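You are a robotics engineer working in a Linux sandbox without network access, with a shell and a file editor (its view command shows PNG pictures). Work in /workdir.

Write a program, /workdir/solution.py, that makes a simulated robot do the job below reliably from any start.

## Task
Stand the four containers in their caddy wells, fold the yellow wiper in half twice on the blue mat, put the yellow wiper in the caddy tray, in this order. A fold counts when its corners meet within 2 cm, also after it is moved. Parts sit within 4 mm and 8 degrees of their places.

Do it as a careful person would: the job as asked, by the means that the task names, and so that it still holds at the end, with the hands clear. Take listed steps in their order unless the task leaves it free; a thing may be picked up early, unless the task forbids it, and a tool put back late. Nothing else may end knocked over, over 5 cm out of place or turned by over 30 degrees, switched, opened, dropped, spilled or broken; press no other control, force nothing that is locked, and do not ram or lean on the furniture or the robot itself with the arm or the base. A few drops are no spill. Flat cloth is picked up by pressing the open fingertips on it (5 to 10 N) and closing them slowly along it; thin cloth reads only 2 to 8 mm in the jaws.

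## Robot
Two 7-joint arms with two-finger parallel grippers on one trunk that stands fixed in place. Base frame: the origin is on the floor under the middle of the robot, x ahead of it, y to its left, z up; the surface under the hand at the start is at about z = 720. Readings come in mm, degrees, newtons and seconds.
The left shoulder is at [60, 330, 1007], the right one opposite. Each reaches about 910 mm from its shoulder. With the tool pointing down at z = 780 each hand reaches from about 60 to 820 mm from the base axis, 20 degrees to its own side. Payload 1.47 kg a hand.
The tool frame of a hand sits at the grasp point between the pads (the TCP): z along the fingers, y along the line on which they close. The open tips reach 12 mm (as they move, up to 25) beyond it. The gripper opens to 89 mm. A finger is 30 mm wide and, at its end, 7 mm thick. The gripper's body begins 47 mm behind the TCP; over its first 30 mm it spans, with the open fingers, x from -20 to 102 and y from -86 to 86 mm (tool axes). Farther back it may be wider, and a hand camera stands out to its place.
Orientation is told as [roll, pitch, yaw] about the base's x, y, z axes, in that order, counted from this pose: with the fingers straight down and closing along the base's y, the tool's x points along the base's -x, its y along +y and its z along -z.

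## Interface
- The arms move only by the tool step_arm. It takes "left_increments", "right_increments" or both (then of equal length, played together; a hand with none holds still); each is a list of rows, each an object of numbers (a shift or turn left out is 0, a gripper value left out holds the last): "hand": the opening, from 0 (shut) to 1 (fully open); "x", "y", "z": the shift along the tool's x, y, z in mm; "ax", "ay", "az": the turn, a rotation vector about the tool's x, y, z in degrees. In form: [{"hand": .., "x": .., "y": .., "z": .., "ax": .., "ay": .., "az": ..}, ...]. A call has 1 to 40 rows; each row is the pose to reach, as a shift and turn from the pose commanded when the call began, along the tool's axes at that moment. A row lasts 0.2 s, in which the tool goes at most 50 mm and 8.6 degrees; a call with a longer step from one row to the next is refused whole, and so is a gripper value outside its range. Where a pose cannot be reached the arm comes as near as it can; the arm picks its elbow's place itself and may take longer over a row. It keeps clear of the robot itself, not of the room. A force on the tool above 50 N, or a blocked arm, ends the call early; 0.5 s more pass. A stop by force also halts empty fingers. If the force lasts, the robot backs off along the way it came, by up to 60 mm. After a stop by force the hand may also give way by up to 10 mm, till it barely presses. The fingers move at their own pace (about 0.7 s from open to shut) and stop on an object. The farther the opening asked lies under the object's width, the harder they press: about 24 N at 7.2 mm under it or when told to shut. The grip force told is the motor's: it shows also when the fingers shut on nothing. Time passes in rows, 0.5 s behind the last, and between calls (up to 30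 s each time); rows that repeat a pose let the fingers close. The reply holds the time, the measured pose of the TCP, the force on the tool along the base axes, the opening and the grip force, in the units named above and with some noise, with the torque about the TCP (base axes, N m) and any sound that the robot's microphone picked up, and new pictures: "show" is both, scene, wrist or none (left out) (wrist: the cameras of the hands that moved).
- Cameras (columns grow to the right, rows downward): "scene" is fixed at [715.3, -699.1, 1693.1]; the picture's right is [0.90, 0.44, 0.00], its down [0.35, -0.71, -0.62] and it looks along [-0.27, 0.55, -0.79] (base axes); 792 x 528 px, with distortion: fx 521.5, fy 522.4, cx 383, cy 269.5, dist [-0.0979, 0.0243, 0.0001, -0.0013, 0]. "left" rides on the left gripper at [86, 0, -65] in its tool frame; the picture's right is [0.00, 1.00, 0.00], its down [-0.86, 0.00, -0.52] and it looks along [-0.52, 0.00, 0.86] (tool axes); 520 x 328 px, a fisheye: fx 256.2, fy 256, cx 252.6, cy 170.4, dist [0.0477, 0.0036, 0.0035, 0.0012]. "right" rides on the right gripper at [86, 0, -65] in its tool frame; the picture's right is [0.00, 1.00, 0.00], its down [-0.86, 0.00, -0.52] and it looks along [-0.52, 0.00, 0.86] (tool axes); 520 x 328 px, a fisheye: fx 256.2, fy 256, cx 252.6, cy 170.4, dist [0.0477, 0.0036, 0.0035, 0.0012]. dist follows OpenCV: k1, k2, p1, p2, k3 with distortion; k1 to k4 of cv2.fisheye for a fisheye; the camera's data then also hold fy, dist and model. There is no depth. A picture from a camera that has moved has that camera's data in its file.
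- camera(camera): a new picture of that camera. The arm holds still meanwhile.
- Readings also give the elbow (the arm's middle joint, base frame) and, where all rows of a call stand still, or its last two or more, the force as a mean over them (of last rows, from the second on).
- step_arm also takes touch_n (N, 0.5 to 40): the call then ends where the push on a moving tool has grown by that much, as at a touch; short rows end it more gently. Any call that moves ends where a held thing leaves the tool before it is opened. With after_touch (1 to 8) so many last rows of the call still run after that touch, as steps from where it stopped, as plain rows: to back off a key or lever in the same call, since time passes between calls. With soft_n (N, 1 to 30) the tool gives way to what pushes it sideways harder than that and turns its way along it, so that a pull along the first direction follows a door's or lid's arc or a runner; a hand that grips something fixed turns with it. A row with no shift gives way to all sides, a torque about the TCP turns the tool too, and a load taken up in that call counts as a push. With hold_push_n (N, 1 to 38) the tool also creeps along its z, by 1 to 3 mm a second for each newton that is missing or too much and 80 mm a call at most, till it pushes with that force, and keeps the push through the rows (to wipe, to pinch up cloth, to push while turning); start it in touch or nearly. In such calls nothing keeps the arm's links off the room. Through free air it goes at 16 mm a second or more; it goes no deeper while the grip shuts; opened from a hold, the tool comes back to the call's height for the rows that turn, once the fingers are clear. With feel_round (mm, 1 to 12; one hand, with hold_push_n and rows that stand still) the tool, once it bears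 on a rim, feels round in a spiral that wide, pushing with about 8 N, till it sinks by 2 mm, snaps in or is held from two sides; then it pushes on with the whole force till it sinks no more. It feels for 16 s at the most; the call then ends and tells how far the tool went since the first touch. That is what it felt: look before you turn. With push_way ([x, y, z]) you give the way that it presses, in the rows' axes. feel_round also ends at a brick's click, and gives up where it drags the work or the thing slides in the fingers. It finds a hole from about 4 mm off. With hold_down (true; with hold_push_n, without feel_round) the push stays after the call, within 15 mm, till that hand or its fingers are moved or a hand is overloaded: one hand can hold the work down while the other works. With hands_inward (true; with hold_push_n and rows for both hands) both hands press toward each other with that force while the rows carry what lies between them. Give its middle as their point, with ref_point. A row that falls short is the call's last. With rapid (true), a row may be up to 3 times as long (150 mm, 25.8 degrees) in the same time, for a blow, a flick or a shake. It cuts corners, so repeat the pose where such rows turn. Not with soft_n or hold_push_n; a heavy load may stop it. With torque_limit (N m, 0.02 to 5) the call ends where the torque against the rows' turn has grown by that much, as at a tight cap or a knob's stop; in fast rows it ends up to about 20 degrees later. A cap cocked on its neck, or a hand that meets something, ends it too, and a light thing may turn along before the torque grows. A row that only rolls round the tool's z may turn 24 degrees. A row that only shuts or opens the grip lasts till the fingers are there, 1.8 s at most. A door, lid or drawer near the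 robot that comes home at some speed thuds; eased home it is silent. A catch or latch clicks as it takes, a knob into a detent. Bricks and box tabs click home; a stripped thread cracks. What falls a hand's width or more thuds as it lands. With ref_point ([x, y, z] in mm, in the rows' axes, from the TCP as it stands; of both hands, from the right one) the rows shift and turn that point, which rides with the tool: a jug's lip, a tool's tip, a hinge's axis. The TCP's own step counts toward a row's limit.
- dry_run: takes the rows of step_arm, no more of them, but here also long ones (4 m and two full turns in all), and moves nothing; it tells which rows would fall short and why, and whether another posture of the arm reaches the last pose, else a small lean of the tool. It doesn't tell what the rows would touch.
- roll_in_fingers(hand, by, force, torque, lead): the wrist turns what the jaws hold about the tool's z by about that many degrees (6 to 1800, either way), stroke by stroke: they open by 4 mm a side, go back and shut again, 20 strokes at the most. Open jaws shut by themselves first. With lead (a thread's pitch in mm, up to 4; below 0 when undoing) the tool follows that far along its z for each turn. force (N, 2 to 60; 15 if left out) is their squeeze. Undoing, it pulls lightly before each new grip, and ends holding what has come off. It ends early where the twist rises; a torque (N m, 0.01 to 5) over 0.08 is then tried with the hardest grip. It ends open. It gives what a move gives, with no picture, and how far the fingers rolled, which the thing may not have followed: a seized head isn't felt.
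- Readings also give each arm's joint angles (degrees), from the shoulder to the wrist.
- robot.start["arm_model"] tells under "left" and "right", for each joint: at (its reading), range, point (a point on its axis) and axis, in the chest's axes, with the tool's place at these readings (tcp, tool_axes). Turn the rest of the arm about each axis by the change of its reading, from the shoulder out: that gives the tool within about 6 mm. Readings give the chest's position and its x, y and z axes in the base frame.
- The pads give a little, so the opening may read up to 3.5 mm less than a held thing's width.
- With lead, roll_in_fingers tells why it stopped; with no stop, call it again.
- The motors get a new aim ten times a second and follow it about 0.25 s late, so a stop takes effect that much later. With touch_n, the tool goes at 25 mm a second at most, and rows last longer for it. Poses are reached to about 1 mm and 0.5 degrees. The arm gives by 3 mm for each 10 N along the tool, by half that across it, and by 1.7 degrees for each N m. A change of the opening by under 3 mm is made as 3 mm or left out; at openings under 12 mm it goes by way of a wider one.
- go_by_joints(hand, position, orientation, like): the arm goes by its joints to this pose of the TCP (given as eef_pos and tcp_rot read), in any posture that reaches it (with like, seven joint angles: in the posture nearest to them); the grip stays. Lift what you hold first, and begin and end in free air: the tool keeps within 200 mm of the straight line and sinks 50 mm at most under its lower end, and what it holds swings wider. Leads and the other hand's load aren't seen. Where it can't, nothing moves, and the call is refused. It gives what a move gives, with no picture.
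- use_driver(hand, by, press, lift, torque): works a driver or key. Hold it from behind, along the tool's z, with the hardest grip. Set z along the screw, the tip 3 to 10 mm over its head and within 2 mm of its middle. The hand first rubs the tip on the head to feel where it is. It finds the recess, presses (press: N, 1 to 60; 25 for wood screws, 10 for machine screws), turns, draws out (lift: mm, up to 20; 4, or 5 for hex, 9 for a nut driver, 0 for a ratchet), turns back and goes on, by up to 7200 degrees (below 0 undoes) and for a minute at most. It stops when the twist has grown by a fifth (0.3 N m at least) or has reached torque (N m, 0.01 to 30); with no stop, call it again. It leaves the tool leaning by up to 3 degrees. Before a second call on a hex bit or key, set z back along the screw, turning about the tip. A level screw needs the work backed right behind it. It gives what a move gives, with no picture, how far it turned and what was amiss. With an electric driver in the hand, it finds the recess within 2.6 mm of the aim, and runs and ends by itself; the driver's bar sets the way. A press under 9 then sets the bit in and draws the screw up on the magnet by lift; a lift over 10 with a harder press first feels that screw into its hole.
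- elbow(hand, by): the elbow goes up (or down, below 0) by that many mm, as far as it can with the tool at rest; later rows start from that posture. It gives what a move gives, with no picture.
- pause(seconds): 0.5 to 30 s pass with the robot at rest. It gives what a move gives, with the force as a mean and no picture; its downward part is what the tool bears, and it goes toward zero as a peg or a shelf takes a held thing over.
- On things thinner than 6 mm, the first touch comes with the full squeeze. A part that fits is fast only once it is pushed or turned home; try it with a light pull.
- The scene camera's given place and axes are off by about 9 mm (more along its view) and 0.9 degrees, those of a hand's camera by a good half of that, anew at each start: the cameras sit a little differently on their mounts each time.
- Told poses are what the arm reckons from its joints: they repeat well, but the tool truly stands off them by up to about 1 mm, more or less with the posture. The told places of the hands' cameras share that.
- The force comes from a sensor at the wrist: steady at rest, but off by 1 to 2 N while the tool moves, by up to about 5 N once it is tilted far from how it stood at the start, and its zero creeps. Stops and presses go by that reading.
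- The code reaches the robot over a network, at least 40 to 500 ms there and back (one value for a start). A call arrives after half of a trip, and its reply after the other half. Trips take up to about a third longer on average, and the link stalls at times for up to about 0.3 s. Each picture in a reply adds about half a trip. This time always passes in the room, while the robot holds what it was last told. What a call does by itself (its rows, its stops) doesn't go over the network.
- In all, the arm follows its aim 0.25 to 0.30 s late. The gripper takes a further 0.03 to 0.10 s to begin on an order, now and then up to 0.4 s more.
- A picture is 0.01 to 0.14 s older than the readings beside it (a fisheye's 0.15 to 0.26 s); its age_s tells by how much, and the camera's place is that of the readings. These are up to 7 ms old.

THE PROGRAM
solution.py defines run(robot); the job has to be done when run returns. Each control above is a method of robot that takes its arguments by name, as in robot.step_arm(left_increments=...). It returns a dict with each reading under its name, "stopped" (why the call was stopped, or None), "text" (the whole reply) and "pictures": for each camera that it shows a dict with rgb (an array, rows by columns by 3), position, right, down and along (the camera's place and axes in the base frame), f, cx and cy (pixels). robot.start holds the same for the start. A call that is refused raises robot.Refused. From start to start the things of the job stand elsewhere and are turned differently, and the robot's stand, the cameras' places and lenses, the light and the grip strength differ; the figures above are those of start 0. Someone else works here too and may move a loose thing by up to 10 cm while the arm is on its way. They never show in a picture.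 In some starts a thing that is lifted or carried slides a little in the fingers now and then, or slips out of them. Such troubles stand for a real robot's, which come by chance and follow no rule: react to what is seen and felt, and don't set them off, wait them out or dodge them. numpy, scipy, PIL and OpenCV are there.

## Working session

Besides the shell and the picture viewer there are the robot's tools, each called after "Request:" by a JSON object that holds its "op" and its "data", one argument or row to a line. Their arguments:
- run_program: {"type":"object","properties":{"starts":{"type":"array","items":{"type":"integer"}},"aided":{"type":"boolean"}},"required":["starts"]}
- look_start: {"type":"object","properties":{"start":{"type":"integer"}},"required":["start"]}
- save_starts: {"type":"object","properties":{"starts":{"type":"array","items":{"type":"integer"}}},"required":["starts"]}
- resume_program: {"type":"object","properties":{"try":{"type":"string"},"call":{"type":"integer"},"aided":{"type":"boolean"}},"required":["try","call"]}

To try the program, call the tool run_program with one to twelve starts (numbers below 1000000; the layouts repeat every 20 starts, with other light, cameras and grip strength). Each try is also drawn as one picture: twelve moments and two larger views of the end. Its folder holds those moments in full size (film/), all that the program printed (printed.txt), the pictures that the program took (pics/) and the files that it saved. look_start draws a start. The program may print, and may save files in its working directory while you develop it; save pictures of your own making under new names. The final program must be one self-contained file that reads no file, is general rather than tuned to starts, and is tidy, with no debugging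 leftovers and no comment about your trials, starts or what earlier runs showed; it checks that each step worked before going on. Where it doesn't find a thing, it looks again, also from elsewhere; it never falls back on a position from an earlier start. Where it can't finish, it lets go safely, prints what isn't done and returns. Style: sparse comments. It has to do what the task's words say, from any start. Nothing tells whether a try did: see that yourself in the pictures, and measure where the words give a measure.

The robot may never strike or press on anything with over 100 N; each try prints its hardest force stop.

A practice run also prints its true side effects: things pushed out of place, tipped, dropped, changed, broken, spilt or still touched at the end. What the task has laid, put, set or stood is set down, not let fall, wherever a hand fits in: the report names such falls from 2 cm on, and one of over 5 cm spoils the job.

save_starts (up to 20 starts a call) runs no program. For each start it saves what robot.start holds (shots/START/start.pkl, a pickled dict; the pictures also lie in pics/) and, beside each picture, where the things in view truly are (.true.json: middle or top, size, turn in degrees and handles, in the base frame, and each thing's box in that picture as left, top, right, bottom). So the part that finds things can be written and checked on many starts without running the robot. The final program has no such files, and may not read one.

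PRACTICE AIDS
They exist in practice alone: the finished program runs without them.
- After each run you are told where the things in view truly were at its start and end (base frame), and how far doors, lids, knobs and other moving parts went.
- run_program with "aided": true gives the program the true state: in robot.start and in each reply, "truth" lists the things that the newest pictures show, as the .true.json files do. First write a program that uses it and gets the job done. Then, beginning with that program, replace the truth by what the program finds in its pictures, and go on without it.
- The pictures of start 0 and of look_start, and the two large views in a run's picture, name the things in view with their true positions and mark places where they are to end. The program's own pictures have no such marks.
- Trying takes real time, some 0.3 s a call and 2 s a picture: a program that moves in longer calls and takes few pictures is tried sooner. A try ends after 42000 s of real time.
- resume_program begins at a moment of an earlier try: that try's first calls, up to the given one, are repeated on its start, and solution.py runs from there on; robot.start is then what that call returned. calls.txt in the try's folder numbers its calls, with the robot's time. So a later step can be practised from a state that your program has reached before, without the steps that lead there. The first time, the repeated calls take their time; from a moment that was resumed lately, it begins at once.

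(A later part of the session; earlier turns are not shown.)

```bash
cd /workdir; cat dev/dbg.py; cat dev/u3.py; cat dev/u4.py; cat dev/rp.py
```

```text
import pickle, time
np.set_printoptions(precision=1, suppress=True, linewidth=200)
_log = open("log.txt", "w")
_D = dict(n=0, truth={}, t0=time.time())
def note(*a):
    print(*[("%.2f" % x if isinstance(x, (float, np.floating)) else x) for x in a], file=_log, flush=True)
def keep(hand, reply, mount):
    _D["n"] += 1
    for t in reply.get("truth") or []:
        _D["truth"][t["name"]] = t
    pickle.dump((reply["pictures"][hand], mount, reply.get("truth")), open("v%03d_%s.pkl" % (_D["n"], hand), "wb"))
def off(c, spot):
    t = _D["truth"].get(c.name)
    return "v%d" % _D["n"], (np.round(spot - t["centre"][:2], 1).tolist() if t else None)
def corners_true():
    t = _D["truth"].get("yellow wiper")
    return np.array(t["own_corners"]) if t else None
def tell(tag):
    C = corners_true()
    if C is not None:
        note("  T", tag, str(C.astype(int).tolist()).replace(" ", ""), "d", str(np.r_[norm(C - np.roll(C, -1, 0)), norm(C[:2] - C[2:])].round().astype(int).tolist()).replace(" ", ""), _D["truth"]["yellow wiper"]["lies_open"])
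def peek(tag):
    if _D.get("aided"):
        r = _D["robot"].camera(camera="scene")
        for t in r.get("truth") or []:
            _D["truth"][t["name"]] = t
        tell(tag)
_look = Bench.look
def _look2(self, hand):
    _D["robot"], _D["aided"] = self.robot, "truth" in self.robot.start
    _D["view"] = _look(self, hand)
    return _D["view"]
Bench.look = _look2
def show(o):
    import sys; tag = sys._getframe(2).f_code.co_name; tag = sys._getframe(3).f_code.co_name if tag == 'look' else tag
    v = _D["view"]; c = o.middle; H = 225
    im = np.ascontiguousarray(v.sample(v.rgb, lift(plane_grid(c, H, 1.0), 722))[::-1, ::-1, ::-1]).astype(np.uint8)
    px = lambda p: (int(round(H - (p[1] - c[1]))), int(round(H - (p[0] - c[0]))))
    for k in o.corners():
        cv2.putText(im, "%d" % (k.quality * 100), px(k.tip - 16 * k.legs.sum(0) + [-5, 10]), 0, .5, (255, 255, 255), 1)
    C = corners_true()
    for i, p in enumerate(C if C is not None else []):
        cv2.circle(im, px(p), 2, (0, 0, 255), -1); cv2.putText(im, str(i), px(p + [3, -3, 0]), 0, .5, (0, 0, 255), 1)
    cv2.putText(im, "v%d %s (%d,%d)" % (_D["n"], tag, *c), (3, 16), 0, .55, (0, 255, 0), 2)
    cv2.imwrite("c%03d.png" % _D["n"], im)
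    tell("v%d %s" % (_D["n"], tag))
def save_bench(b):
    pickle.dump((b.mounts, b.middle, b.caddy, b.heap, b.gains, b.ends), open("bench.pkl", "wb"))
def load_bench(robot, path):
    b = Bench(robot)
    b.arms.state = robot.pause(seconds=0.5)
    b.mounts, b.middle, b.caddy, b.heap, *more = pickle.load(open(path, "rb"))
    if more: b.gains, b.ends = more
    b.seated = set(CONTAINERS)
    _D["robot"], _D["aided"] = robot, "truth" in robot.start
    return b
def pairs_true(tag):
    C = corners_true()
    if C is not None:
        note("  P", tag, {"%d%d" % (i, j): (C[i] - C[j]).astype(int).tolist() for i in range(4) for j in range(i) if norm(C[i] - C[j]) < 70})
def dump(arms, tag=""):
    note("  DUMP", tag, arms.state["stopped"], [l for l in arms.state["text"].split("\n") if not l.startswith(("left_", "right_", "chest", "t:", "left joints", "right joints"))])
    for h in HANDS:
        note("    ", h, np.array(arms.pose(h)), arms.read(h, "joint angles"), arms.read(h, "elbow"), arms.width(h))
def pick_case(cases, first):
    import os
    case = cases[int(os.path.basename(os.getcwd())[:3]) - first]
    note("case", case)
    return case
def short(arms):
    for l in arms.state["text"].split("\n"):
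        if "out of reach" in l or "left the tool" in l or "blocked" in l:
            note("  SHORT", l.replace("out of reach, approached as far as the arm can", "")[:150], [np.round(arms.pose(h)).astype(int).tolist() for h in HANDS], "t", arms.state["t"])
def stack_true(p):
    C = corners_true()
    return None if C is None else (turned(C[:, :2] - p.tip, -p.diagonal).T.round().astype(int).tolist(), round(true_gap()))
def true_gap():
    C = corners_true()
    return norm(C[:, None] - C).max()
def closeups(p):
    if not p.bench.in_tray(p.middle, -60) and p.fan < 50 and np.all(np.abs(p.size - 148) < 28):
        for d in (-130, 0, 130):
            p.arms.move({"right": within_reach("right", view_pose(p.tip + d * heading(p.diagonal), 165, p.diagonal + 90))}, rest=2, speed=240)
            p.bench.look("right")
        note("  closeups", _D["n"] - 2)
def my_start():
    import os
    return int(os.getcwd().split("start")[-1])
def stack3(p):
    C = corners_true()
    if C is None: return None
    d = C - C.mean(0)
    return np.vstack([turned(d[:, :2], -p.diagonal).T, C[:, 2] - 720]).round().astype(int).tolist(), round(true_gap())
def nearest_true(tip):
    C = corners_true()
    if C is None: return None
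    d = norm(C[:, :2] - tip)
    return int(d.argmin()), np.sort(d)[:2].round().tolist()
def along_true(tip, turn):
    C = corners_true()
    return None if C is None else ((C[:, :2] - tip) @ heading(turn)).round().tolist()
def spans(tag, turn, centre=None, look=True):
    if not _D.get("aided"): return
    if look and tag != "strip":
        for t in _D["robot"].camera(camera="scene").get("truth") or []: _D["truth"][t["name"]] = t
    C = corners_true(); L = turned(C[:, :2] - (C[:, :2].mean(0) if centre is None else centre), -turn)
    note("  LOCAL", tag, str(np.c_[L, C[:, 2] - 720].round().astype(int).tolist()).replace(" ", ""))
def variant():
    _D["folds"] = _D.get("folds", 0) + 1
    v = VARIANTS[(_D["folds"] + my_start()) % len(VARIANTS)]
    note("VARIANT", v)
    return v
def go_on():
    note("PASSED", _D["folds"])
    return _D["folds"] >= FOLDS_WANTED
class TimeUp(Exception): pass
def time_up(t):
    if t > TIME_CAP: raise TimeUp()
FOLDS_WANTED, TIME_CAP, VARIANTS = 1, 1e9, [76]
def by_side():
    return my_start() % 2
exec(open('/workdir/dev/rp.py').read())
import re
R=[]
for d in sorted(sum((glob.glob('/workdir/runs/%s_*'%r) for r in sys.argv[1:]),[])):
    if not os.path.exists(d+'/log.txt'): continue
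    cur=None; last=None; turned_over=False
    for l in open(d+'/log.txt'):
        m=re.match(r'\s+T v(\d+) (\w+) (\[\[.*?\]\]) d',l)
        if 'T turn hang' in l: turned_over=True
        if 'T hang' in l: turned_over=False
        if l.strip().startswith('midline?'): mid=[float(x) for x in re.findall(r'-?[\d.]+',l)]
        if m: last=(int(m[1]),m[2],np.array(eval(m[3]),float))
        if l.startswith('FLAT'): cur=dict(d=d,flat=last[2],mid=mid,to=turned_over,w=[],vf=last[0]); R.append(cur)
        if cur is None: continue
        if l.strip().startswith('rect'): rect=[float(x) for x in re.findall(r'-?[\d.]+',l)]
        if l.strip().startswith('press'): cur['w'].append(','.join(re.findall(r'\(([\d.-]+),',l)))
        if 'LOCAL strip' in l: cur['strip']=last[2]; cur['srect']=rect; cur['vs']=last[0]
        if 'VARIANT' in l: cur['var']=l.split(None,1)[1].strip()
        if 'LOCAL pinched' in l: cur['pinched']=np.array(eval(l[l.index('[['):]),float)
        if 'PACKET' in l:
            key='packet' if 'packet' not in cur else 'tray' if last[2][:,1].mean()<-100 else 'smoothed'
            cur[key]=last[2]; cur[key+'_d']=float(re.search(r'diagonal ([\d.]+)',l)[1]); cur[key+'_v']=last[0]
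        if l.startswith(('REDO','TROUBLE','ROUND')): cur=None
out=[]
for r in R:
    if 'strip' not in r: continue
    S=turned(r['strip'][:,:2]-r['srect'][:2],-r['srect'][2]); outer=r['flat'][:,0]<np.median(r['flat'][:,0]); near=S[:,0]<0
    order=[np.flatnonzero((outer==o)&(near==n)) for o,n in((1,0),(0,0),(0,1),(1,1))]
    if any(len(o)!=1 for o in order): continue
    o=np.concatenate(order); r['o']=o; S=S[o]; r['S']=S
    s='%s %s v%s ord%s | far %s near %s'%(r['d'][-11:].replace('_start','/'),'T' if r['to'] else '-',r.get('var'),''.join(map(str,o)),(S[0]-S[1]).round().astype(int),(S[3]-S[2]).round().astype(int))
    if 'pinched' in r: P=r['pinched'][o]; s+=' | pin %d %d c%d'%(P[0,0]-P[1,0],P[3,0]-P[2,0],P[1,0]+P[2,0])
    for k in('packet','tray'):
        if k in r:
            C=r[k][o]; L=np.c_[turned(C[:,:2]-C[2,:2],135-r[k+'_d']),C[:,2]-720]; r['L'+k]=L
            s+=' | x%s y%s z%s =%d'%(*[str(c.round().astype(int).tolist()).replace(' ','') for c in L.T],norm(C[:,None]-C).max())
    print(s); out.append(r)
pickle.dump(out,open('/tmp/folds.pkl','wb'))
exec(open('/workdir/dev/rp.py').read())
R=pickle.load(open('/tmp/folds.pkl','rb'))
def vload(d,n):
    f=glob.glob(d+'/v%03d_*.pkl'%n)[0]; p,m,t=pickle.load(open(f,'rb')); b=pickle.load(open(d+'/bench.pkl','rb')); h=f.split('_')[-1][:-4]
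    return View(p,m,b[4][h] if len(b)>4 else 1.0),b[1]-205
rows=[]
for r in R:
    o=r['o']; F=r['flat'][o][:,:2]   # 1 far-left? 
    v,near=vload(r['d'],r['vf']); O=Outline(v,F.mean(0),near)
    cs=[Spreading.crossing(O,l) for l in (12,80,148,200)]
    if not cs[0]: continue
    base=cs[0].line
    sh=[(np.array(c[:2])-cs[0][:2])@heading(base) for c in cs[1:]]
    S=r['S']; k=((S[0]-S[1])[0]+(S[3]-S[2])[0])/2
    # shading anisotropy
    g=O.shade-cv2.GaussianBlur(O.shade,(0,0),14); g=cv2.GaussianBlur(g,(0,0),3); gx,gy=np.gradient(g); m=(O.depth>30)&(np.arange(len(g))[:,None]+O.origin[0]<O.middle[0]+50)
    an=2*(gx*gy)[m].mean()/((gx**2+gy**2)[m].mean())
    rows.append((o[0]%2,r['to'],'%s ord%s k%5.1f | line %5.1f mid-line %4.1f shear %s diag %5.1f aniso %5.2f | %s | %s'%(r['d'][-11:],''.join(map(str,o)),k,base-90,cs[2].line-base,np.array(sh),norm(F[0]-F[2])-norm(F[1]-F[3]),an,' '.join(r['w'][:5]),(r['Lpacket'][:,0].round().astype(int) if 'Lpacket' in r else ''))))
for x in sorted(rows): print(x[0],'T' if x[1] else '-',x[2])
# replay helpers for tries without logs
import sys,glob,json,os,pickle
exec(open('/workdir/solution.py').read().split("\nimport pickle, time")[0])
def note(*a): pass
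np.set_printoptions(precision=1,suppress=True,linewidth=200)
def picture(f):
    j=json.load(open(f[:-4]+'.json')); j['rgb']=cv2.imread(f)[...,::-1].copy(); return j
def pics(d):
    F=[(int(os.path.basename(f).split('_')[0]),f.split('_')[-1][:-4],f) for f in glob.glob(d+'/pics/*.png')]
    return [x for x in sorted(F) if x[0] and x[1]!='scene']
class Fake:
    start={}
def bench_of(d):
    B=Bench(Fake())
    if not os.path.exists(d+'/bench.pkl'):
        it=iter(pics(d))
        def look(hand):
            n,h,f=next(it); assert h==hand; return View(picture(f),B.mounts[h],B.gains[h])
        B.look_from=lambda poses: {h:look(h) for h in poses}; B.arms.park=lambda h:0; B.note_containers=lambda *a:0
        B.survey(0); pickle.dump((B.mounts,B.middle,B.caddy,B.heap,B.gains,B.ends),open(d+'/bench.pkl','wb'))
    B.mounts,B.middle,B.caddy,B.heap,B.gains,B.ends=pickle.load(open(d+'/bench.pkl','rb')); B.seated=set(CONTAINERS)
    return B
def views(d):
    B=bench_of(d)
    for n,h,f in pics(d):
        p=json.load(open(f[:-4]+'.json'))
        yield B,n,h,np.array(p['position']),(lambda f=f,h=h: View(picture(f),B.mounts[h],B.gains[h]))
def top(v,c,H,S,z=722):
    return np.ascontiguousarray(np.clip(v.sample(v.rgb,lift(plane_grid(c,H,2*H/(S-1)),z)),0,255)[::-1,::-1,::-1]).astype(np.uint8)
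def sheet(ims,W=1560,out='/workdir/dev/m.png'):
    k=W//ims[0].shape[1]; ims=ims+[ims[0]*0]*(-len(ims)%k)
    cv2.imwrite(out,np.vstack([np.hstack(ims[i:i+k]) for i in range(0,len(ims),k)]))
def put(im,s,y=12,c=(0,0,255)): cv2.putText(im,s,(2,y),0,.42,c,1)
```

```bash
cd /workdir; grep -n "class Outline" src/p2_vision.py; sed -n '/^class Outline/,$p' src/p2_vision.py
```

```text
371:class Outline:
class Outline:
    """The wiper's outline on the mat, as points 1 mm apart that run counterclockwise."""

    def __init__(self, view, centre, near_edge, z=MAT_Z + 2, palest=0.2):
        grid = plane_grid(centre, (260, 420), 1.0)
        mask = is_cloth(view, lift(grid, z), palest) & (grid[..., 0] > near_edge - 25)
        contours = cv2.findContours(mask, cv2.RETR_EXTERNAL, cv2.CHAIN_APPROX_NONE)[0]
        contour = max(contours, key=cv2.contourArea, default=None)
        if contour is None or cv2.contourArea(contour) < 1500:
            raise Trouble("the wiper is not in view")
        self.origin = grid[0, 0]
        self.shade = cv2.GaussianBlur(np.log(view.sample(view.rgb[..., :2].min(-1), lift(grid, z)) + 10), (0, 0), 1.5)
        self.mask = cv2.drawContours(np.zeros_like(mask), [contour], 0, 1, -1)
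        self.middle, self.depth = grid[self.mask > 0].mean(0), ndimage.distance_transform_edt(self.mask)
        line = ndimage.gaussian_filter1d(contour[:, 0, ::-1].astype(float), 1.5, axis=0, mode="wrap") + self.origin
        if cv2.contourArea(line.astype(np.float32), True) < 0:
            line = line[::-1]
        length = np.r_[0, np.cumsum(norm(np.diff(line, axis=0)))]
        self.points = np.stack([np.interp(np.arange(length[-1]), length, c) for c in line.T], -1)
        self.view, self.z = view, z

    def shown(self, points, border):
        return self.view.sees(lift(points, self.z), border)

    def at(self, image, points):
        return ndimage.map_coordinates(image, np.moveaxis(points - self.origin, -1, 0), order=1)

    def corners(self):
        """Tips of the outline, rated by how much they look like a bare corner of the cloth."""
        points, count = self.points, len(self.points)
        ahead, behind = np.roll(points, -22, 0) - points, np.roll(points, 22, 0) - points
        opening = (bearing(behind.T) - bearing(ahead.T)) % 360
        found = []
        for i in np.flatnonzero((opening == ndimage.minimum_filter1d(opening, 31, mode="wrap")) & (opening < 135)):
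            legs, anchors, bent = [], [], 0
            for way in (1, -1):
                leg = points[(i + way * np.arange(6, 36)) % count]
                _, spread, axes = np.linalg.svd(leg - leg.mean(0), full_matrices=False)
                legs.append(axes[0] * np.sign(axes[0] @ (leg[-1] - leg[0])))
                anchors.append(leg.mean(0))
                bent = max(bent, spread[1] / np.sqrt(len(leg)))
            legs = np.array(legs)
            angle = (bearing(legs[1]) - bearing(legs[0])) % 360
            if not 25 < angle < 150:
                continue
            tip = anchors[0] + legs[0] * np.linalg.solve((legs * [[1], [-1]]).T, anchors[1] - anchors[0])[0]
            blunt = norm(tip - points[i])
            patch = self.at(self.shade, tip + plane_grid([22, 22], 16, 2.0) @ legs)
            flaws = np.array([(angle - 90) / 22, bent / 1.2, max(blunt - 2.5, 0) / 4, patch.std() / 0.12])
            found.append(Corner(tip if blunt < 8 else points[i], legs, 1 / (1 + flaws @ flaws)))
        return sorted(found, key=lambda corner: -corner.quality)

    def tips(self, direction):
        """The outermost tips on either side, of corners that point this way."""
        return self.points[(self.points @ heading(direction + np.array([-30, 30]))).argmax(0)]

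    def is_plain(self, tip, direction):
        """Whether the cloth near a tip is free of the shadow and the bulges that a corner turned in under it makes."""
        inside = plane_grid([36, 36], 18, 2.0).reshape(-1, 2)
        inside = tip + turned(inside[inside.sum(1) < 88], direction + 135)
        shade = self.at(self.shade, np.vstack([inside[0], inside[self.shown(inside, 9)]]))
        ahead, behind = np.roll(self.points, -10, 0) - self.points, self.points - np.roll(self.points, 10, 0)
        bends, left = wrap(bearing(ahead.T) - bearing(behind.T)), (self.points - tip) @ heading(direction + 90) > 0
        near = (np.abs(norm(self.points - tip) - 55) < 31) & self.shown(self.points, 22)
        waves = sum(np.ptp(np.r_[0, bends[near & side]]) for side in (left, ~left))
        note("  PLAIN", np.ptp(shade), waves)  #D
        return np.ptp(shade) < 0.24 and waves < 50

    def setback(self, tip, direction):
        """How far behind a tip the top layer ends, where its edge shows as a dark line."""
        depths, slopes, steps = np.meshgrid(np.arange(4.0, 40), np.linspace(-0.25, 0.25, 11), np.arange(8.0, 50, 2))
        found = 0
        for side in (-45, 45):
            along, out = heading(direction + side), heading(direction - side)
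            lines = tip - steps[..., None] * along - (depths + slopes * steps)[..., None] * out
            outer, line, inner = (self.at(self.shade, lines + way * out) for way in (3.5, 0, -3.5))
            dark = np.median((np.minimum(outer, inner) - line) * (self.at(self.depth, lines) > 5), -1).max(0)
            if dark.max() > 0.025:
                found = max(found, depths[0, dark.argmax(), 0])
        return found

    def rectangle(self):
        """The middle, turn (within 45 degrees) and size of the rectangle that the outline's straight parts lie on."""
        points = self.points
        normals = bearing((np.roll(points, -8, 0) - np.roll(points, 8, 0)).T) - 90
        turn = np.degrees(np.angle(np.exp(4j * np.radians(normals)).sum())) / 4
        for width in (6.0, 3.0, 2.0):
            weights = np.exp(-(wrap(normals - turn, 90) / width) ** 2) + 1e-9
            turn += np.average(wrap(normals - turn, 90), weights=weights)
        local = turned(points - self.middle, -turn)
        middle = self.middle + turned((np.percentile(local, 8, 0) + np.percentile(local, 92, 0)) / 2, turn)
        reach = np.median([self.extent(middle, turn + a, np.linspace(-50, 50, 11)) for a in (0, 90, 180, 270)], 1)
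        note("  rect", middle, turn, reach[:2] + reach[2:])  #D
        return middle + turned((reach[:2] - reach[2:]) / 2, turn), turn, reach[:2] + reach[2:]

    def extent(self, start, direction, offsets):
        """How far the wiper reaches in a direction, along lines at these offsets to its left."""
        steps = np.arange(0, 330, 0.5)
        lines = start + np.outer(offsets, heading(direction + 90))[:, None] + np.outer(steps, heading(direction))
        inside = self.at(self.mask.astype(np.float32), lines) > 0.5
        return np.where(inside.any(1), steps[-1] - steps[inside[:, ::-1].argmax(1)], 0)
```

```bash
cd /workdir; python3 dev/u3.py 137 138 142 146 2>&1 | cut -c1-220 | tail -70; python3 dev/u4.py | cut -c1-200
```

```text
137/21 T v4.50 ord2301 | far [ 5 -1] near [7 3] | pin 5 12 c2 | x[1,1,0,10] y[1,-2,0,5] z[1,3,5,15] =17
137/22 - v7 ord1032 | far [-2 -1] near [2 2] | pin -3 1 c2 | x[5,2,0,2] y[2,2,0,1] z[1,3,4,7] =6 | x[5,2,0,6] y[4,3,0,2] z[5,7,8,11] =6
137/22 T v4.50 ord3012 | far [-3 -3] near [1 1] | pin -1 1 c-6 | x[20,19,0,14] y[16,16,0,18] z[4,5,1,10] =25
137/22 T v7 ord1230 | far [-6 -2] near [1 2] | pin -14 -2 c2 | x[73,27,0,54] y[67,12,0,73] z[1,1,5,4] =99
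137/23 - v4.50 ord3012 | far [ 1 -1] near [5 3] | pin 1 8 c0 | x[10,11,0,18] y[10,9,0,14] z[1,3,1,1] =23
137/24 - v7 ord0123 | far [ 5 14] near [7 6] | pin 3 9 c0 | x[8,4,0,14] y[-3,-6,0,9] z[1,2,8,5] =18
137/24 T v4.50 ord0321 | far [ 5 -1] near [6 3] | pin 4 7 c-1 | x[3,1,0,10] y[1,-3,0,5] z[2,2,4,5] =12 | x[4,2,0,6] y[2,-2,0,1] z[6,7,8,11] =6
137/25 - v4.50 ord0123 | far [ 7 -1] near [8 2] | pin 5 7 c0 | x[2,0,0,8] y[7,5,0,7] z[1,5,16,10] =16
137/25 T v7 ord0321 | far [3 1] near [4 4] | pin 1 6 c9 | x[17,-5,0,30] y[1,-6,0,28] z[1,1,1,1] =48
137/28 - v7 ord3012 | far [-4  0] near [2 0] | pin -6 1 c4 | x[17,1,0,3] y[6,-5,0,2] z[1,1,1,2] =18 | x[9,-1,0,10] y[8,1,0,4] z[5,6,8,9] =12
137/28 T v4.50 ord2301 | far [ 7 -2] near [6 4] | pin 6 10 c-3 | x[18,18,0,19] y[11,9,0,9] z[1,3,2,15] =25
137/31 T v4.50 ord0321 | far [-2 -7] near [6 5] | pin -4 10 c5 | x[4,2,0,11] y[4,0,0,2] z[1,2,3,7] =11 | x[3,1,0,11] y[4,0,0,2] z[5,6,8,12] =11
137/33 T v4.50 ord0123 | far [11 -1] near [12  4] | pin 7 9 c3 | x[11,3,0,25] y[11,-6,0,19] z[1,2,3,9] =34
137/37 T v4.50 ord2301 | far [ 5 -1] near [5 6] | pin 0 11 c3 | x[5,2,0,12] y[4,2,0,8] z[1,5,10,4] =15
137/37 - vNone ord2103 | far [ 31 161] near [ 4 49]
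138/20 T v7 ord1230 | far [-3 -3] near [2 0] | pin -3 1 c5 | x[3,2,0,4] y[0,2,0,1] z[1,2,4,9] =8 | x[4,1,0,3] y[3,3,0,2] z[5,6,7,15] =10
138/20 T v4.50 ord3012 | far [0 0] near [-1  2] | pin -3 11 c-4 | x[11,4,0,12] y[18,12,0,11] z[1,2,8,5] =21
138/26 T v7 ord1032 | far [-1 -1] near [5 0] | pin -12 4 c3 | x[10,-7,0,8] y[0,-9,0,-8] z[1,1,5,26] =29
138/27 T v4.50 ord1032 | far [-2 -1] near [ 3 -2] | pin -4 3 c1 | x[5,2,0,6] y[2,3,0,-2] z[1,2,4,19] =18 | x[3,1,0,6] y[4,4,0,-2] z[5,7,8,21] =17
138/27 T v7 ord0321 | far [ 4 -1] near [8 4] | pin 3 11 c-1 | x[9,4,0,15] y[6,2,0,8] z[1,1,2,18] =23
138/30 T v7 ord2103 | far [ 5 -1] near [5 4] | pin 1 9 c4 | x[19,6,0,28] y[1,-12,0,19] z[1,1,1,1] =38
138/30 T v4.50 ord2301 | far [ 7 -2] near [10  2] | pin 5 13 c-3 | x[4,0,0,15] y[-2,-5,0,5] z[1,3,9,4] =18
138/32 T v7 ord3012 | far [-1 -4] near [ 2 -1] | pin 0 11 c2 | x[7,6,0,5] y[-10,-7,0,3] z[1,2,3,7] =14 | x[6,7,0,13] y[-3,-4,0,1] z[5,7,7,16] =15
138/33 T v4.50 ord3210 | far [-1 -1] near [ 8 -6] | pin 0 8 c3 | x[28,28,0,31] y[27,28,0,24] z[3,5,1,21] =44
138/34 - v7 ord3012 | far [-4  0] near [1 1] | pin -5 1 c11 | x[7,3,0,0] y[2,-1,0,4] z[1,1,2,4] =7 | x[3,1,0,-1] y[3,1,0,1] z[5,6,7,9] =6
138/34 T v4.50 ord3210 | far [-7  1] near [-3 -6] | pin -11 -4 c4 | x[17,0,0,4] y[9,1,0,-1] z[2,2,8,9] =20
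138/34 T v7 ord1032 | far [0 1] near [2 4] | pin -5 1 c-3 | x[65,8,0,3] y[-17,-3,0,4] z[5,1,7,7] =67 | x[44,6,0,4] y[-4,0,0,1] z[11,5,14,14] =44
138/36 T v7 ord1032 | far [-1 -1] near [ 5 -1] | pin -13 5 c5 | x[19,2,0,7] y[20,13,0,5] z[3,1,5,18] =27
138/38 T v7 ord1032 | far [-3 -3] near [2 1] | pin -6 2 c2 | x[9,-9,0,0] y[1,-7,0,0] z[3,1,2,8] =19 | x[9,-3,0,-1] y[4,-2,0,-1] z[8,5,7,11] =13
138/39 T v4.50 ord2103 | far [ 3 -3] near [6 5] | pin 2 8 c-2 | x[9,4,0,13] y[4,2,0,10] z[2,2,2,9] =17
138/39 T v7 ord2301 | far [5 0] near [6 4] | pin 5 6 c3 | x[1,1,0,9] y[5,2,0,5] z[1,3,13,14] =15 | x[-1,1,0,11] y[9,5,0,4] z[6,8,18,18] =18
142/41 - v5.50 ord0123 | far [ 3 -2] near [5 2] | pin 3 17 c4 | x[5,2,0,14] y[-1,-4,0,7] z[1,4,6,7] =16 | x[3,0,0,15] y[1,-3,0,4] z[5,8,10,11] =17
142/41 T v7 ord0321 | far [-3 -4] near [19 -9] | pin -1 20 c3 | x[4,2,0,29] y[2,5,0,-12] z[5,7,8,37] =43
142/41 T vNone ord1032 | far [-18  14] near [-11  -6]
142/42 - v7 ord1032 | far [-6  1] near [-3  2] | pin -11 -4 c2 | x[21,3,0,3] y[11,2,0,4] z[7,1,4,11] =23
142/43 T v5.50 ord3210 | far [-1  1] near [1 1] | pin -1 1 c0 | x[2,1,0,3] y[1,1,0,1] z[1,2,6,7] =6 | x[0,-1,0,5] y[8,5,0,1] z[7,10,15,14] =11
142/44 - v7 ord0123 | far [11 -1] near [11  6] | pin 4 8 c1 | x[34,7,0,55] y[10,-24,0,35] z[1,1,3,1] =75
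142/45 T v5.50 ord1032 | far [-5 -6] near [1 1] | pin -9 19 c-1 | x[12,0,0,10] y[12,5,0,11] z[1,1,6,20] =22
142/46 - v7 ord3012 | far [-3 -1] near [0 1] | pin -3 0 c9 | x[4,1,0,1] y[0,0,0,3] z[1,2,4,5] =5 | x[4,2,0,3] y[3,4,0,1] z[5,6,8,10] =6
142/46 T v5.50 ord1230 | far [-3  0] near [2 2] | pin -6 6 c-2 | x[11,1,0,4] y[4,1,0,5] z[1,3,4,4] =12 | x[7,2,0,0] y[8,6,0,0] z[5,9,9,11] =12
142/47 T v5.50 ord3012 | far [-1 -1] near [1 3] | pin 0 3 c-2 | x[4,4,0,1] y[-14,-14,0,2] z[1,3,1,7] =17 | x[3,2,0,0] y[-12,-13,0,1] z[5,6,6,14] =16
142/47 T v7 ord2301 | far [4 1] near [5 4] | pin 3 7 c4 | x[3,1,0,11] y[3,-2,0,6] z[1,2,10,7] =13 | x[2,1,0,11] y[6,1,0,2] z[5,8,15,13] =12
142/48 T v7 ord2301 | far [ 5 -1] near [5 3] | pin 4 17 c3 | x[5,4,0,16] y[1,-1,0,7] z[1,3,5,12] =18
142/49 T v5.50 ord2301 | far [ 8 -2] near [5 3] | pin 6 10 c1 | x[5,3,0,12] y[-2,-6,0,3] z[1,2,5,6] =13 | x[-6,0,0,17] y[-3,-5,0,0] z[6,8,10,10] =23
142/51 T v5.50 ord3012 | far [-1 -1] near [1 2] | pin -1 2 c-4 | x[23,23,0,16] y[18,20,0,16] z[1,2,1,10] =30
142/51 - v7 ord2103 | far [8 0] near [13 -2] | pin 5 15 c-5 | x[19,20,0,23] y[11,7,0,7] z[2,5,1,21] =31
146/56 - v6 ord0123 | far [3 3] near [7 1] | pin 0 8 c-3 | x[18,17,0,11] y[14,9,0,1] z[1,2,7,8] =23
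146/56 T v6 ord2103 | far [ 5 -2] near [7 1] | pin 4 12 c-5 | x[6,2,0,16] y[2,-3,0,7] z[1,3,5,9] =17
146/57 - v6 ord0123 | far [ 4 -2] near [7 3] | pin 4 9 c0 | x[4,2,0,13] y[-5,-7,0,5] z[1,5,5,6] =16 | x[2,0,0,15] y[-2,-5,0,3] z[5,9,10,13] =16
146/57 - v6 ord0123 | far [7 0] near [9 1] | pin 4 12 c-3 | x[5,3,0,12] y[0,-4,0,6] z[1,6,9,9] =13 | x[-3,0,0,16] y[0,-3,0,3] z[5,11,13,12] =20
146/57 T v6 ord3210 | far [ 0 -2] near [2 0] | pin -1 2 c6 | x[3,1,0,6] y[-1,0,0,1] z[1,4,6,7] =7 | x[1,0,0,8] y[5,4,0,3] z[5,9,13,12] =10
146/58 - vNone ord3012 | far [-20  27] near [-15  -1]
146/58 T v6 ord2103 | far [ 8 -1] near [17 -1] | pin 6 19 c-8 | x[15,14,0,21] y[10,6,0,0] z[1,3,8,24] =26
146/59 T v6 ord3012 | far [-2 -2] near [3 0] | pin -2 2 c-7 | x[26,24,0,20] y[17,18,0,17] z[1,5,1,6] =30
146/59 T v6 ord3210 | far [-4  1] near [0 1] | pin -3 -1 c-6 | x[7,4,0,2] y[3,8,0,0] z[1,6,6,8] =9 | x[3,-1,0,1] y[9,8,0,0] z[6,11,10,12] =10
146/59 T v6 ord2301 | far [ 4 -6] near [8 3] | pin 2 11 c2 | x[4,1,0,14] y[-2,-4,0,4] z[1,2,3,8] =16 | x[1,-2,0,15] y[0,-5,0,1] z[6,7,8,12] =18
146/60 - vNone ord0123 | far [11 -1] near [15 17]
146/60 T v6 ord3012 | far [-3  1] near [3 0] | pin -2 8 c8 | x[2,1,0,6] y[8,6,0,2] z[1,2,7,15] =15 | x[4,1,0,4] y[16,15,0,3] z[5,6,11,17] =18
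146/61 T vNone ord3012 | far [-9 12] near [-2 -4]
146/61 T v6 ord3210 | far [0 1] near [2 3] | pin 0 7 c10 | x[2,4,0,14] y[6,5,0,13] z[1,9,16,12] =19
146/62 T v6 ord1032 | far [-4  1] near [2 1] | pin -3 3 c-17 | x[24,9,0,-2] y[15,11,0,0] z[3,1,3,10] =30
146/62 T v6 ord0321 | far [ 5 -1] near [6 7] | pin 2 6 c-3 | x[15,14,0,14] y[11,10,0,11] z[5,6,5,8] =18
146/63 - v6 ord1230 | far [-7  0] near [-4 -1] | pin -9 -3 c6 | x[14,-4,0,3] y[8,1,0,2] z[1,3,12,21] =23
0 - 137_start24 ord0123 k  6.1 | line   7.0 mid-line  0.2 shear [-1.1 -2.9 -4.6] diag  12.1 aniso  0.31 | 2.6,2.6 7.7,7.0 | [ 8  4  0 14]
0 - 137_start25 ord0123 k  7.3 | line   9.8 mid-line -0.2 shear [-2.5 -3.9 -5.4] diag  10.6 aniso  0.09 | 2.6,2.6 7.0,3.5 | [2 0 0 8]
0 - 137_start37 ord2103 k 17.5 | line  -1.0 mid-line -0.2 shear [-3.1 -4.  -9.8] diag  84.0 aniso  0.24 | 3.2,2.4 | 
0 - 142_start41 ord0123 k  3.6 | line  -5.1 mid-line  0.2 shear [-0.1 -0.3  1.3] diag   6.6 aniso  0.39 | 2.5,2.5 5.0,4.0 4.3 | [ 5  2  0 14]
0 - 142_start44 ord0123 k 11.2 | line   3.1 mid-line  0.2 shear [-2.2 -4.4 -7.2] diag  16.0 aniso  0.51 | 2.3,2.3 10.8,3.6 9.5,4.0 10.8,11.2 | [34  7  0 55]
0 - 142_start51 ord2103 k 10.6 | line  -0.2 mid-line -0.1 shear [-1.9 -1.7 -1.1] diag   4.0 aniso  0.14 | 2.4,2.4 6.5,3.6 | [19 20  0 23]
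0 - 146_start56 ord0123 k  4.9 | line  -3.0 mid-line  0.0 shear [-2.  -2.1 -3. ] diag  -3.2 aniso  0.31 | 2.6,2.6 3.8,4.8 | [18 17  0 11]
0 - 146_start57 ord0123 k  5.2 | line  -2.0 mid-line  0.2 shear [-0.2 -0.7 -0.7] diag   3.0 aniso -0.02 | 5.1,2.4 2.7,2.7 8.2,5.4 4.1 | [ 4  2  0 13]
0 - 146_start57 ord0123 k  8.2 | line   7.4 mid-line -0.0 shear [-0.9 -3.6 -3.5] diag  27.5 aniso  0.04 | 2.4,2.4 5.1,3.7 8.2 | [ 5  3  0 12]
0 - 146_start60 ord0123 k 12.9 | line   5.4 mid-line -0.0 shear [-2.8 -3.9 -5.2] diag  10.6 aniso  0.30 | 2.5,2.8 | 
0 T 137_start21 ord2301 k  5.8 | line  -0.0 mid-line  0.1 shear [-0.1 -0.1 -0.4] diag   6.5 aniso  0.08 | 2.4,2.4 6.0,3.9 | [ 1  1  0 10]
0 T 137_start24 ord0321 k  5.3 | line  -0.5 mid-line -0.2 shear [-1.4 -2.3 -2.3] diag   8.9 aniso  0.16 | 2.9,2.9 7.7,6.1 4.5 | [ 3  1  0 10]
0 T 137_start25 ord0321 k  3.7 | line   0.9 mid-line -0.2 shear [-0.8 -0.8 -0.6] diag   0.3 aniso -0.02 | 2.6,2.6 8.0,6.4 10.2,4.5 10.9,5.8 | [17 -5  0 30]
0 T 137_start28 ord2301 k  6.3 | line   0.9 mid-line -0.0 shear [-0.1  1.3  1.1] diag   1.6 aniso -0.05 | 2.4,2.4 4.3,3.6 | [18 18  0 19]
0 T 137_start31 ord0321 k  1.9 | line   2.7 mid-line  0.1 shear [-1.2 -0.9 -2.7] diag -12.1 aniso  0.20 | 2.4,2.4 4.4,4.4 5.3 | [ 4  2  0 11]
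0 T 137_start33 ord0123 k 11.5 | line  -0.4 mid-line  0.1 shear [-2.5 -3.5 -4.1] diag  21.6 aniso  0.14 | 2.3,2.3 10.7,3.6 10.7,4.4 10.7,4.0 | [11  3  0 25]
0 T 137_start37 ord2301 k  5.1 | line  -2.2 mid-line  0.1 shear [-0.5 -0.5 -2. ] diag  25.4 aniso  0.47 | 2.4,2.4 8.0,3.6 5.3,3.6 | [ 5  2  0 12]
0 T 138_start27 ord0321 k  6.0 | line   6.1 mid-line  0.0 shear [ 0.2 -1.8 -3.4] diag -19.7 aniso  0.28 | 2.3,2.7 8.4,3.6 | [ 9  4  0 15]
0 T 138_start30 ord2103 k  5.0 | line   6.4 mid-line  0.0 shear [-2.1 -4.  -5.9] diag -24.6 aniso  0.24 | 4.0,2.9 2.9,2.9 11.2,5.6 11.2,4.5 10.9,6.7 | [19  6  0 28]
0 T 138_start30 ord2301 k  8.2 | line   5.8 mid-line -0.0 shear [-0.9 -2.3 -3.1] diag -12.7 aniso  0.24 | 2.4,6.1 2.9,2.9 4.5,5.6 | [ 4  0  0 15]
0 T 138_start39 ord2103 k  4.3 | line  -1.5 mid-line -0.1 shear [ 0.2 -0.4 -1.2] diag   8.0 aniso  0.48 | 2.4,2.4 8.0,3.8 | [ 9  4  0 13]
0 T 138_start39 ord2301 k  5.5 | line   0.8 mid-line  0.2 shear [-1.  -1.4 -0.9] diag   5.9 aniso  0.03 | 2.4,2.4 8.4,6.6 4.9 | [1 1 0 9]
0 T 142_start41 ord0321 k  7.9 | line   3.7 mid-line -0.1 shear [-1.2 -2.2 -2.9] diag -16.8 aniso  0.38 | 2.5,2.5 5.0,4.3 | [ 4  2  0 29]
0 T 142_start47 ord2301 k  4.6 | line   2.2 mid-line -0.1 shear [-1.1 -1.2 -0.6] diag  -1.4 aniso  0.41 | 2.5,2.5 5.2,5.2 4.0 | [ 3  1  0 11]
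0 T 142_start48 ord2301 k  4.8 | line   0.1 mid-line  0.1 shear [0.3 0.6 0.4] diag   6.6 aniso  0.02 | 2.3,3.2 5.2,4.4 | [ 5  4  0 16]
0 T 142_start49 ord2301 k  6.3 | line  -0.6 mid-line  0.1 shear [-0.8 -2.1 -7.6] diag  19.4 aniso  0.22 | 2.3,2.3 5.0,4.0 4.3 | [ 5  3  0 12]
0 T 146_start56 ord2103 k  6.1 | line   2.2 mid-line -0.1 shear [-1.5 -0.7 -2. ] diag   9.4 aniso  0.33 | 2.6,2.6 12.2,6.7 11.5,6.1 8.3,4.8 | [ 6  2  0 16]
0 T 146_start58 ord2103 k 12.6 | line   0.9 mid-line -0.1 shear [ -3.1  -5.1 -10. ] diag  28.8 aniso  0.32 | 2.3,2.3 7.2,4.2 | [15 14  0 21]
0 T 146_start59 ord2301 k  5.9 | line   2.0 mid-line -0.1 shear [-0.9 -1.2 -2.3] diag   4.3 aniso  0.31 | 2.8,2.5 10.5,4.0 5.2,5.2 6.8 | [ 4  1  0 14]
0 T 146_start62 ord0321 k  5.2 | line   0.6 mid-line  0.1 shear [ 0.2 -0.  -0.6] diag  17.5 aniso  0.23 | 2.4,2.4 6.4,3.5 | [15 14  0 14]
1 - 137_start22 ord1032 k  0.1 | line  -2.2 mid-line -0.1 shear [-1.  -1.3 -1.4] diag -18.4 aniso -0.04 | 2.3,2.3 5.6,4.3 4.3 | [5 2 0 2]
1 - 137_start23 ord3012 k  2.8 | line  -5.1 mid-line  0.2 shear [-1.5 -1.8 -0.9] diag  15.7 aniso -0.11 | 2.5,2.5 12.0,3.6 12.9,4.5 9.5,3.6 | [10 11  0 18]
1 - 137_start28 ord3012 k -1.1 | line -10.7 mid-line -0.1 shear [1.7 3.6 4.6] diag -13.9 aniso  0.03 | 2.4,2.4 6.0,3.6 5.5 | [17  1  0  3]
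1 - 138_start34 ord3012 k -1.5 | line  -5.6 mid-line -0.2 shear [1.7 3.3 4.1] diag   1.9 aniso  0.16 | 2.4,2.4 4.8,3.6 4.3 | [7 3 0 0]
1 - 142_start42 ord1032 k -4.3 | line  -9.4 mid-line -0.3 shear [ 2.8  8.2 11.8] diag -30.3 aniso -0.39 | 2.3,2.3 4.4,6.4 | [21  3  0  3]
1 - 142_start46 ord3012 k -1.6 | line  -6.7 mid-line -0.0 shear [1.  1.  1.1] diag -12.6 aniso -0.12 | 2.5,2.5 5.2,3.5 4.8 | [4 1 0 1]
1 - 146_start58 ord3012 k-17.4 | line  -6.8 mid-line -0.0 shear [2.8 2.8 3.4] diag  -4.1 aniso -0.06 | 5.7,2.3 2.7,2.7 | 
1 - 146_start63 ord1230 k -5.7 | line  -8.2 mid-line  0.1 shear [1.7 3.9 6.5] diag -39.2 aniso -0.45 | 2.3,7.1 3.1,2.7 10.7,5.2 7.1,5.7 | [14 -4  0  3]
1 T 137_start22 ord1230 k -2.5 | line  -3.6 mid-line  0.1 shear [3.8 3.4 4.4] diag -16.3 aniso -0.03 | 2.3,2.3 11.9,4.3 7.6,2.6 11.9,3.6 | [73 27  0 54]
1 T 137_start22 ord3012 k -0.8 | line   2.0 mid-line -0.2 shear [2.6 2.9 3.1] diag -11.2 aniso -0.12 | 2.3,2.3 4.0,4.0 | [20 19  0 14]
1 T 138_start20 ord1230 k -0.4 | line  -0.7 mid-line  0.2 shear [1.5 1.8 2.9] diag  -5.1 aniso -0.14 | 2.4,2.4 6.4,4.1 3.2 | [3 2 0 4]
1 T 138_start20 ord3012 k -0.3 | line   0.8 mid-line -0.1 shear [2.1 2.5 4. ] diag -25.5 aniso -0.38 | 2.4,2.4 5.2,3.2 6.0,4.3 | [11  4  0 12]
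1 T 138_start26 ord1032 k  2.0 | line   2.5 mid-line  0.0 shear [-0.2 -0.2 -0.4] diag -11.2 aniso -0.01 | 2.2,2.2 4.1,4.1 | [10 -7  0  8]
1 T 138_start27 ord1032 k  0.3 | line   1.3 mid-line  0.2 shear [2.5 3.  4. ] diag -14.5 aniso  0.03 | 2.3,2.3 5.7,4.0 2.7 | [5 2 0 6]
1 T 138_start32 ord3012 k  0.4 | line  -1.2 mid-line -0.1 shear [ 0.4 -0.2 -0.6] diag   0.5 aniso -0.01 | 2.5,2.5 4.8,4.0 4.5 | [7 6 0 5]
1 T 138_start33 ord3210 k  3.4 | line  -4.9 mid-line  0.2 shear [1.8 1.8 2.7] diag  25.0 aniso -0.14 | 2.3,2.3 5.7,3.6 | [28 28  0 31]
1 T 138_start34 ord1032 k  1.0 | line  -2.5 mid-line -0.0 shear [1.5 1.6 1.9] diag  -3.6 aniso -0.10 | 2.4,2.4 7.9,8.4 4.3 | [65  8  0  3]
1 T 138_start34 ord3210 k -5.2 | line  -1.0 mid-line -0.1 shear [ 1.2 -0.  -0.1] diag  -7.3 aniso  0.00 | 2.4,4.3 2.9,2.9 5.3,6.0 | [17  0  0  4]
1 T 138_start36 ord1032 k  1.8 | line   1.1 mid-line -0.0 shear [1.8 1.9 2.9] diag  -3.6 aniso -0.04 | 2.2,2.2 4.8,3.7 | [19  2  0  7]
1 T 138_start38 ord1032 k -0.2 | line  -6.1 mid-line -0.2 shear [1.4 3.  3.7] diag  16.9 aniso -0.19 | 2.6,2.6 5.6,4.0 5.0 | [ 9 -9  0  0]
1 T 142_start41 ord1032 k-14.4 | line  -2.7 mid-line  0.1 shear [4.7 6.4 9.4] diag  -3.3 aniso -0.30 | 7.9,4.3 2.5,2.9 | 
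1 T 142_start43 ord3210 k  0.2 | line  -4.8 mid-line -0.2 shear [2.7 3.  4.9] diag   5.6 aniso -0.20 | 2.4,2.4 5.6,4.1 4.4 | [2 1 0 3]
1 T 142_start45 ord1032 k -2.1 | line  -0.5 mid-line -0.1 shear [1.6 3.3 5. ] diag  -5.3 aniso -0.12 | 2.4,2.4 5.3,4.1 | [12  0  0 10]
1 T 142_start46 ord1230 k -0.4 | line  -1.6 mid-line -0.0 shear [1.4 1.8 1.8] diag   4.1 aniso -0.25 | 2.5,2.5 6.0,3.5 4.8 | [11  1  0  4]
1 T 142_start47 ord3012 k -0.3 | line   0.2 mid-line -0.1 shear [0.9 1.6 2.1] diag -10.0 aniso -0.04 | 2.5,2.5 10.5,2.8 4.8,3.5 5.2 | [4 4 0 1]
1 T 142_start51 ord3012 k  0.1 | line  -0.2 mid-line -0.0 shear [ 0.4 -0.5 -1.2] diag  -0.2 aniso -0.01 | 2.4,2.4 5.2,6.0 | [23 23  0 16]
1 T 146_start57 ord3210 k  0.8 | line  -3.2 mid-line -0.2 shear [-0.8  0.5  0.8] diag  26.5 aniso -0.22 | 2.4,4.8 2.7,3.7 7.1,5.4 6.8 | [3 1 0 6]
1 T 146_start59 ord3012 k  0.4 | line  -1.5 mid-line -0.1 shear [ 0.4 -0.5 -0.2] diag  -1.7 aniso  0.00 | 2.5,3.5 4.0,4.8 | [26 24  0 20]
1 T 146_start59 ord3210 k -1.9 | line   1.6 mid-line -0.2 shear [1.  1.8 1.4] diag  -7.3 aniso -0.14 | 3.2,3.2 4.8,5.5 4.5 | [7 4 0 2]
1 T 146_start60 ord3012 k  0.1 | line  -1.7 mid-line  0.0 shear [-0.4 -0.9 -1.4] diag   1.5 aniso -0.09 | 2.5,2.8 5.9,9.2 6.7,4.5 8.7 | [2 1 0 6]
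1 T 146_start61 ord3012 k -5.3 | line  -3.8 mid-line -0.2 shear [0.6 1.6 2.3] diag  15.1 aniso  0.00 | 6.8,2.3 4.4,2.9 2.9,2.9 | 
1 T 146_start61 ord3210 k  0.9 | line  -1.6 mid-line  0.2 shear [2.  2.5 2.6] diag -11.6 aniso -0.06 | 2.3,2.3 13.3,4.7 3.9,4.4 | [ 2  4  0 14]
1 T 146_start62 ord1032 k -0.9 | line  -0.3 mid-line -0.0 shear [ 0.3 -0.4 -1.2] diag -17.1 aniso -0.09 | 2.4,2.4 4.8,4.0 | [24  9  0 -2]
```

```bash
cd /workdir/runs; ls | tail -14; d=$(ls -d 151_start200*); ls $d; head -30 $d/printed.txt; wc -l $d/calls.txt; ls $d/pics | head -150 | grep png | tr '\n' ' '
```

```text
150_start82
150_start83
151_start200
151_start201
151_start202
151_start203
151_start204
151_start205
151_start208
151_start212
151_start213
151_start214
151_start217
151_start219
bench.pkl
calls.txt
film
film.png
pics
printed.txt
solution.py
Taking the wiper anew, since the wiper lies in a bundle.
On the mat, the corners lie 22 mm apart.
Folding again, since the corners do not meet.
On the mat, the corners lie inf mm apart.
Folding again, since the corners do not meet.
Taking the wiper anew, since the wiper cannot be taken where it lies.
On the mat, the corners lie 27 mm apart.
Folding again, since the corners do not meet.
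Taking the wiper anew, since the wiper cannot be taken where it lies.
Taking the wiper anew, since the wiper lies in a bundle.
Taking the wiper anew, since a move ended early (stopped in row 5 (right hand): the held thing left the tool; the commanded pose is now the measured one).
Taking the wiper anew, since the wiper is not in view.
Taking the wiper anew, since the wiper is not in view.
Taking the wiper anew, since the wiper is not in view.
Taking the wiper anew, since the wiper is not in view.
Taking the wiper anew, since the wiper is not in view.
Taking the wiper anew, since the wiper is not in view.
Taking the wiper anew, since the wiper is not in view.
Taking the wiper anew, since the wiper is not in view.
Taking the wiper anew, since the wiper is not in view.
Taking the wiper anew, since the wiper is not in view.
Trying again, since the wiper does not lie flat.
Taking the wiper anew, since the wiper is not in view.
Taking the wiper anew, since the wiper is not in view.
Taking the wiper anew, since the wiper is not in view.
Taking the wiper anew, since the wiper is not in view.
Taking the wiper anew, since the wiper is not in view.
Taking the wiper anew, since the wiper is not in view.
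Taking the wiper anew, since the wiper is not in view.
Taking the wiper anew, since the wiper is not in view.
3408 151_start200/calls.txt
000_left.png 000_right.png 000_scene.png 004_left.png 005_right.png 008_left.png 009_right.png 013_left.png 014_right.png 019_left.png 021_left.png 026_left.png 029_left.png 032_left.png 041_right.png 044_right.png 049_right.png 051_right.png 055_right.png 057_right.png 068_left.png 071_left.png 076_left.png 078_left.png 081_left.png 090_right.png 093_right.png 097_right.png 1001_right.png 1003_right.png 1006_left.png 1008_right.png 100_right.png 1012_right.png 1014_right.png 1017_left.png 1019_right.png 1023_right.png 1025_right.png 1028_left.png 1030_right.png 1035_right.png 1037_right.png 1040_left.png 1042_right.png 1046_right.png 1048_right.png 104_right.png 1051_left.png 1053_right.png 1057_right.png 1059_right.png 1063_left.png 1065_right.png 1069_right.png 106_right.png 1071_right.png 1074_left.png 1076_right.png 1080_right.png 1082_right.png 1085_left.png 1087_right.png 1091_right.png 1093_right.png 1096_left.png 1098_right.png 1102_right.png 1104_right.png 1107_left.png 1109_right.png 1113_right.png 1115_right.png 1118_left.png 1120_right.png 
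```

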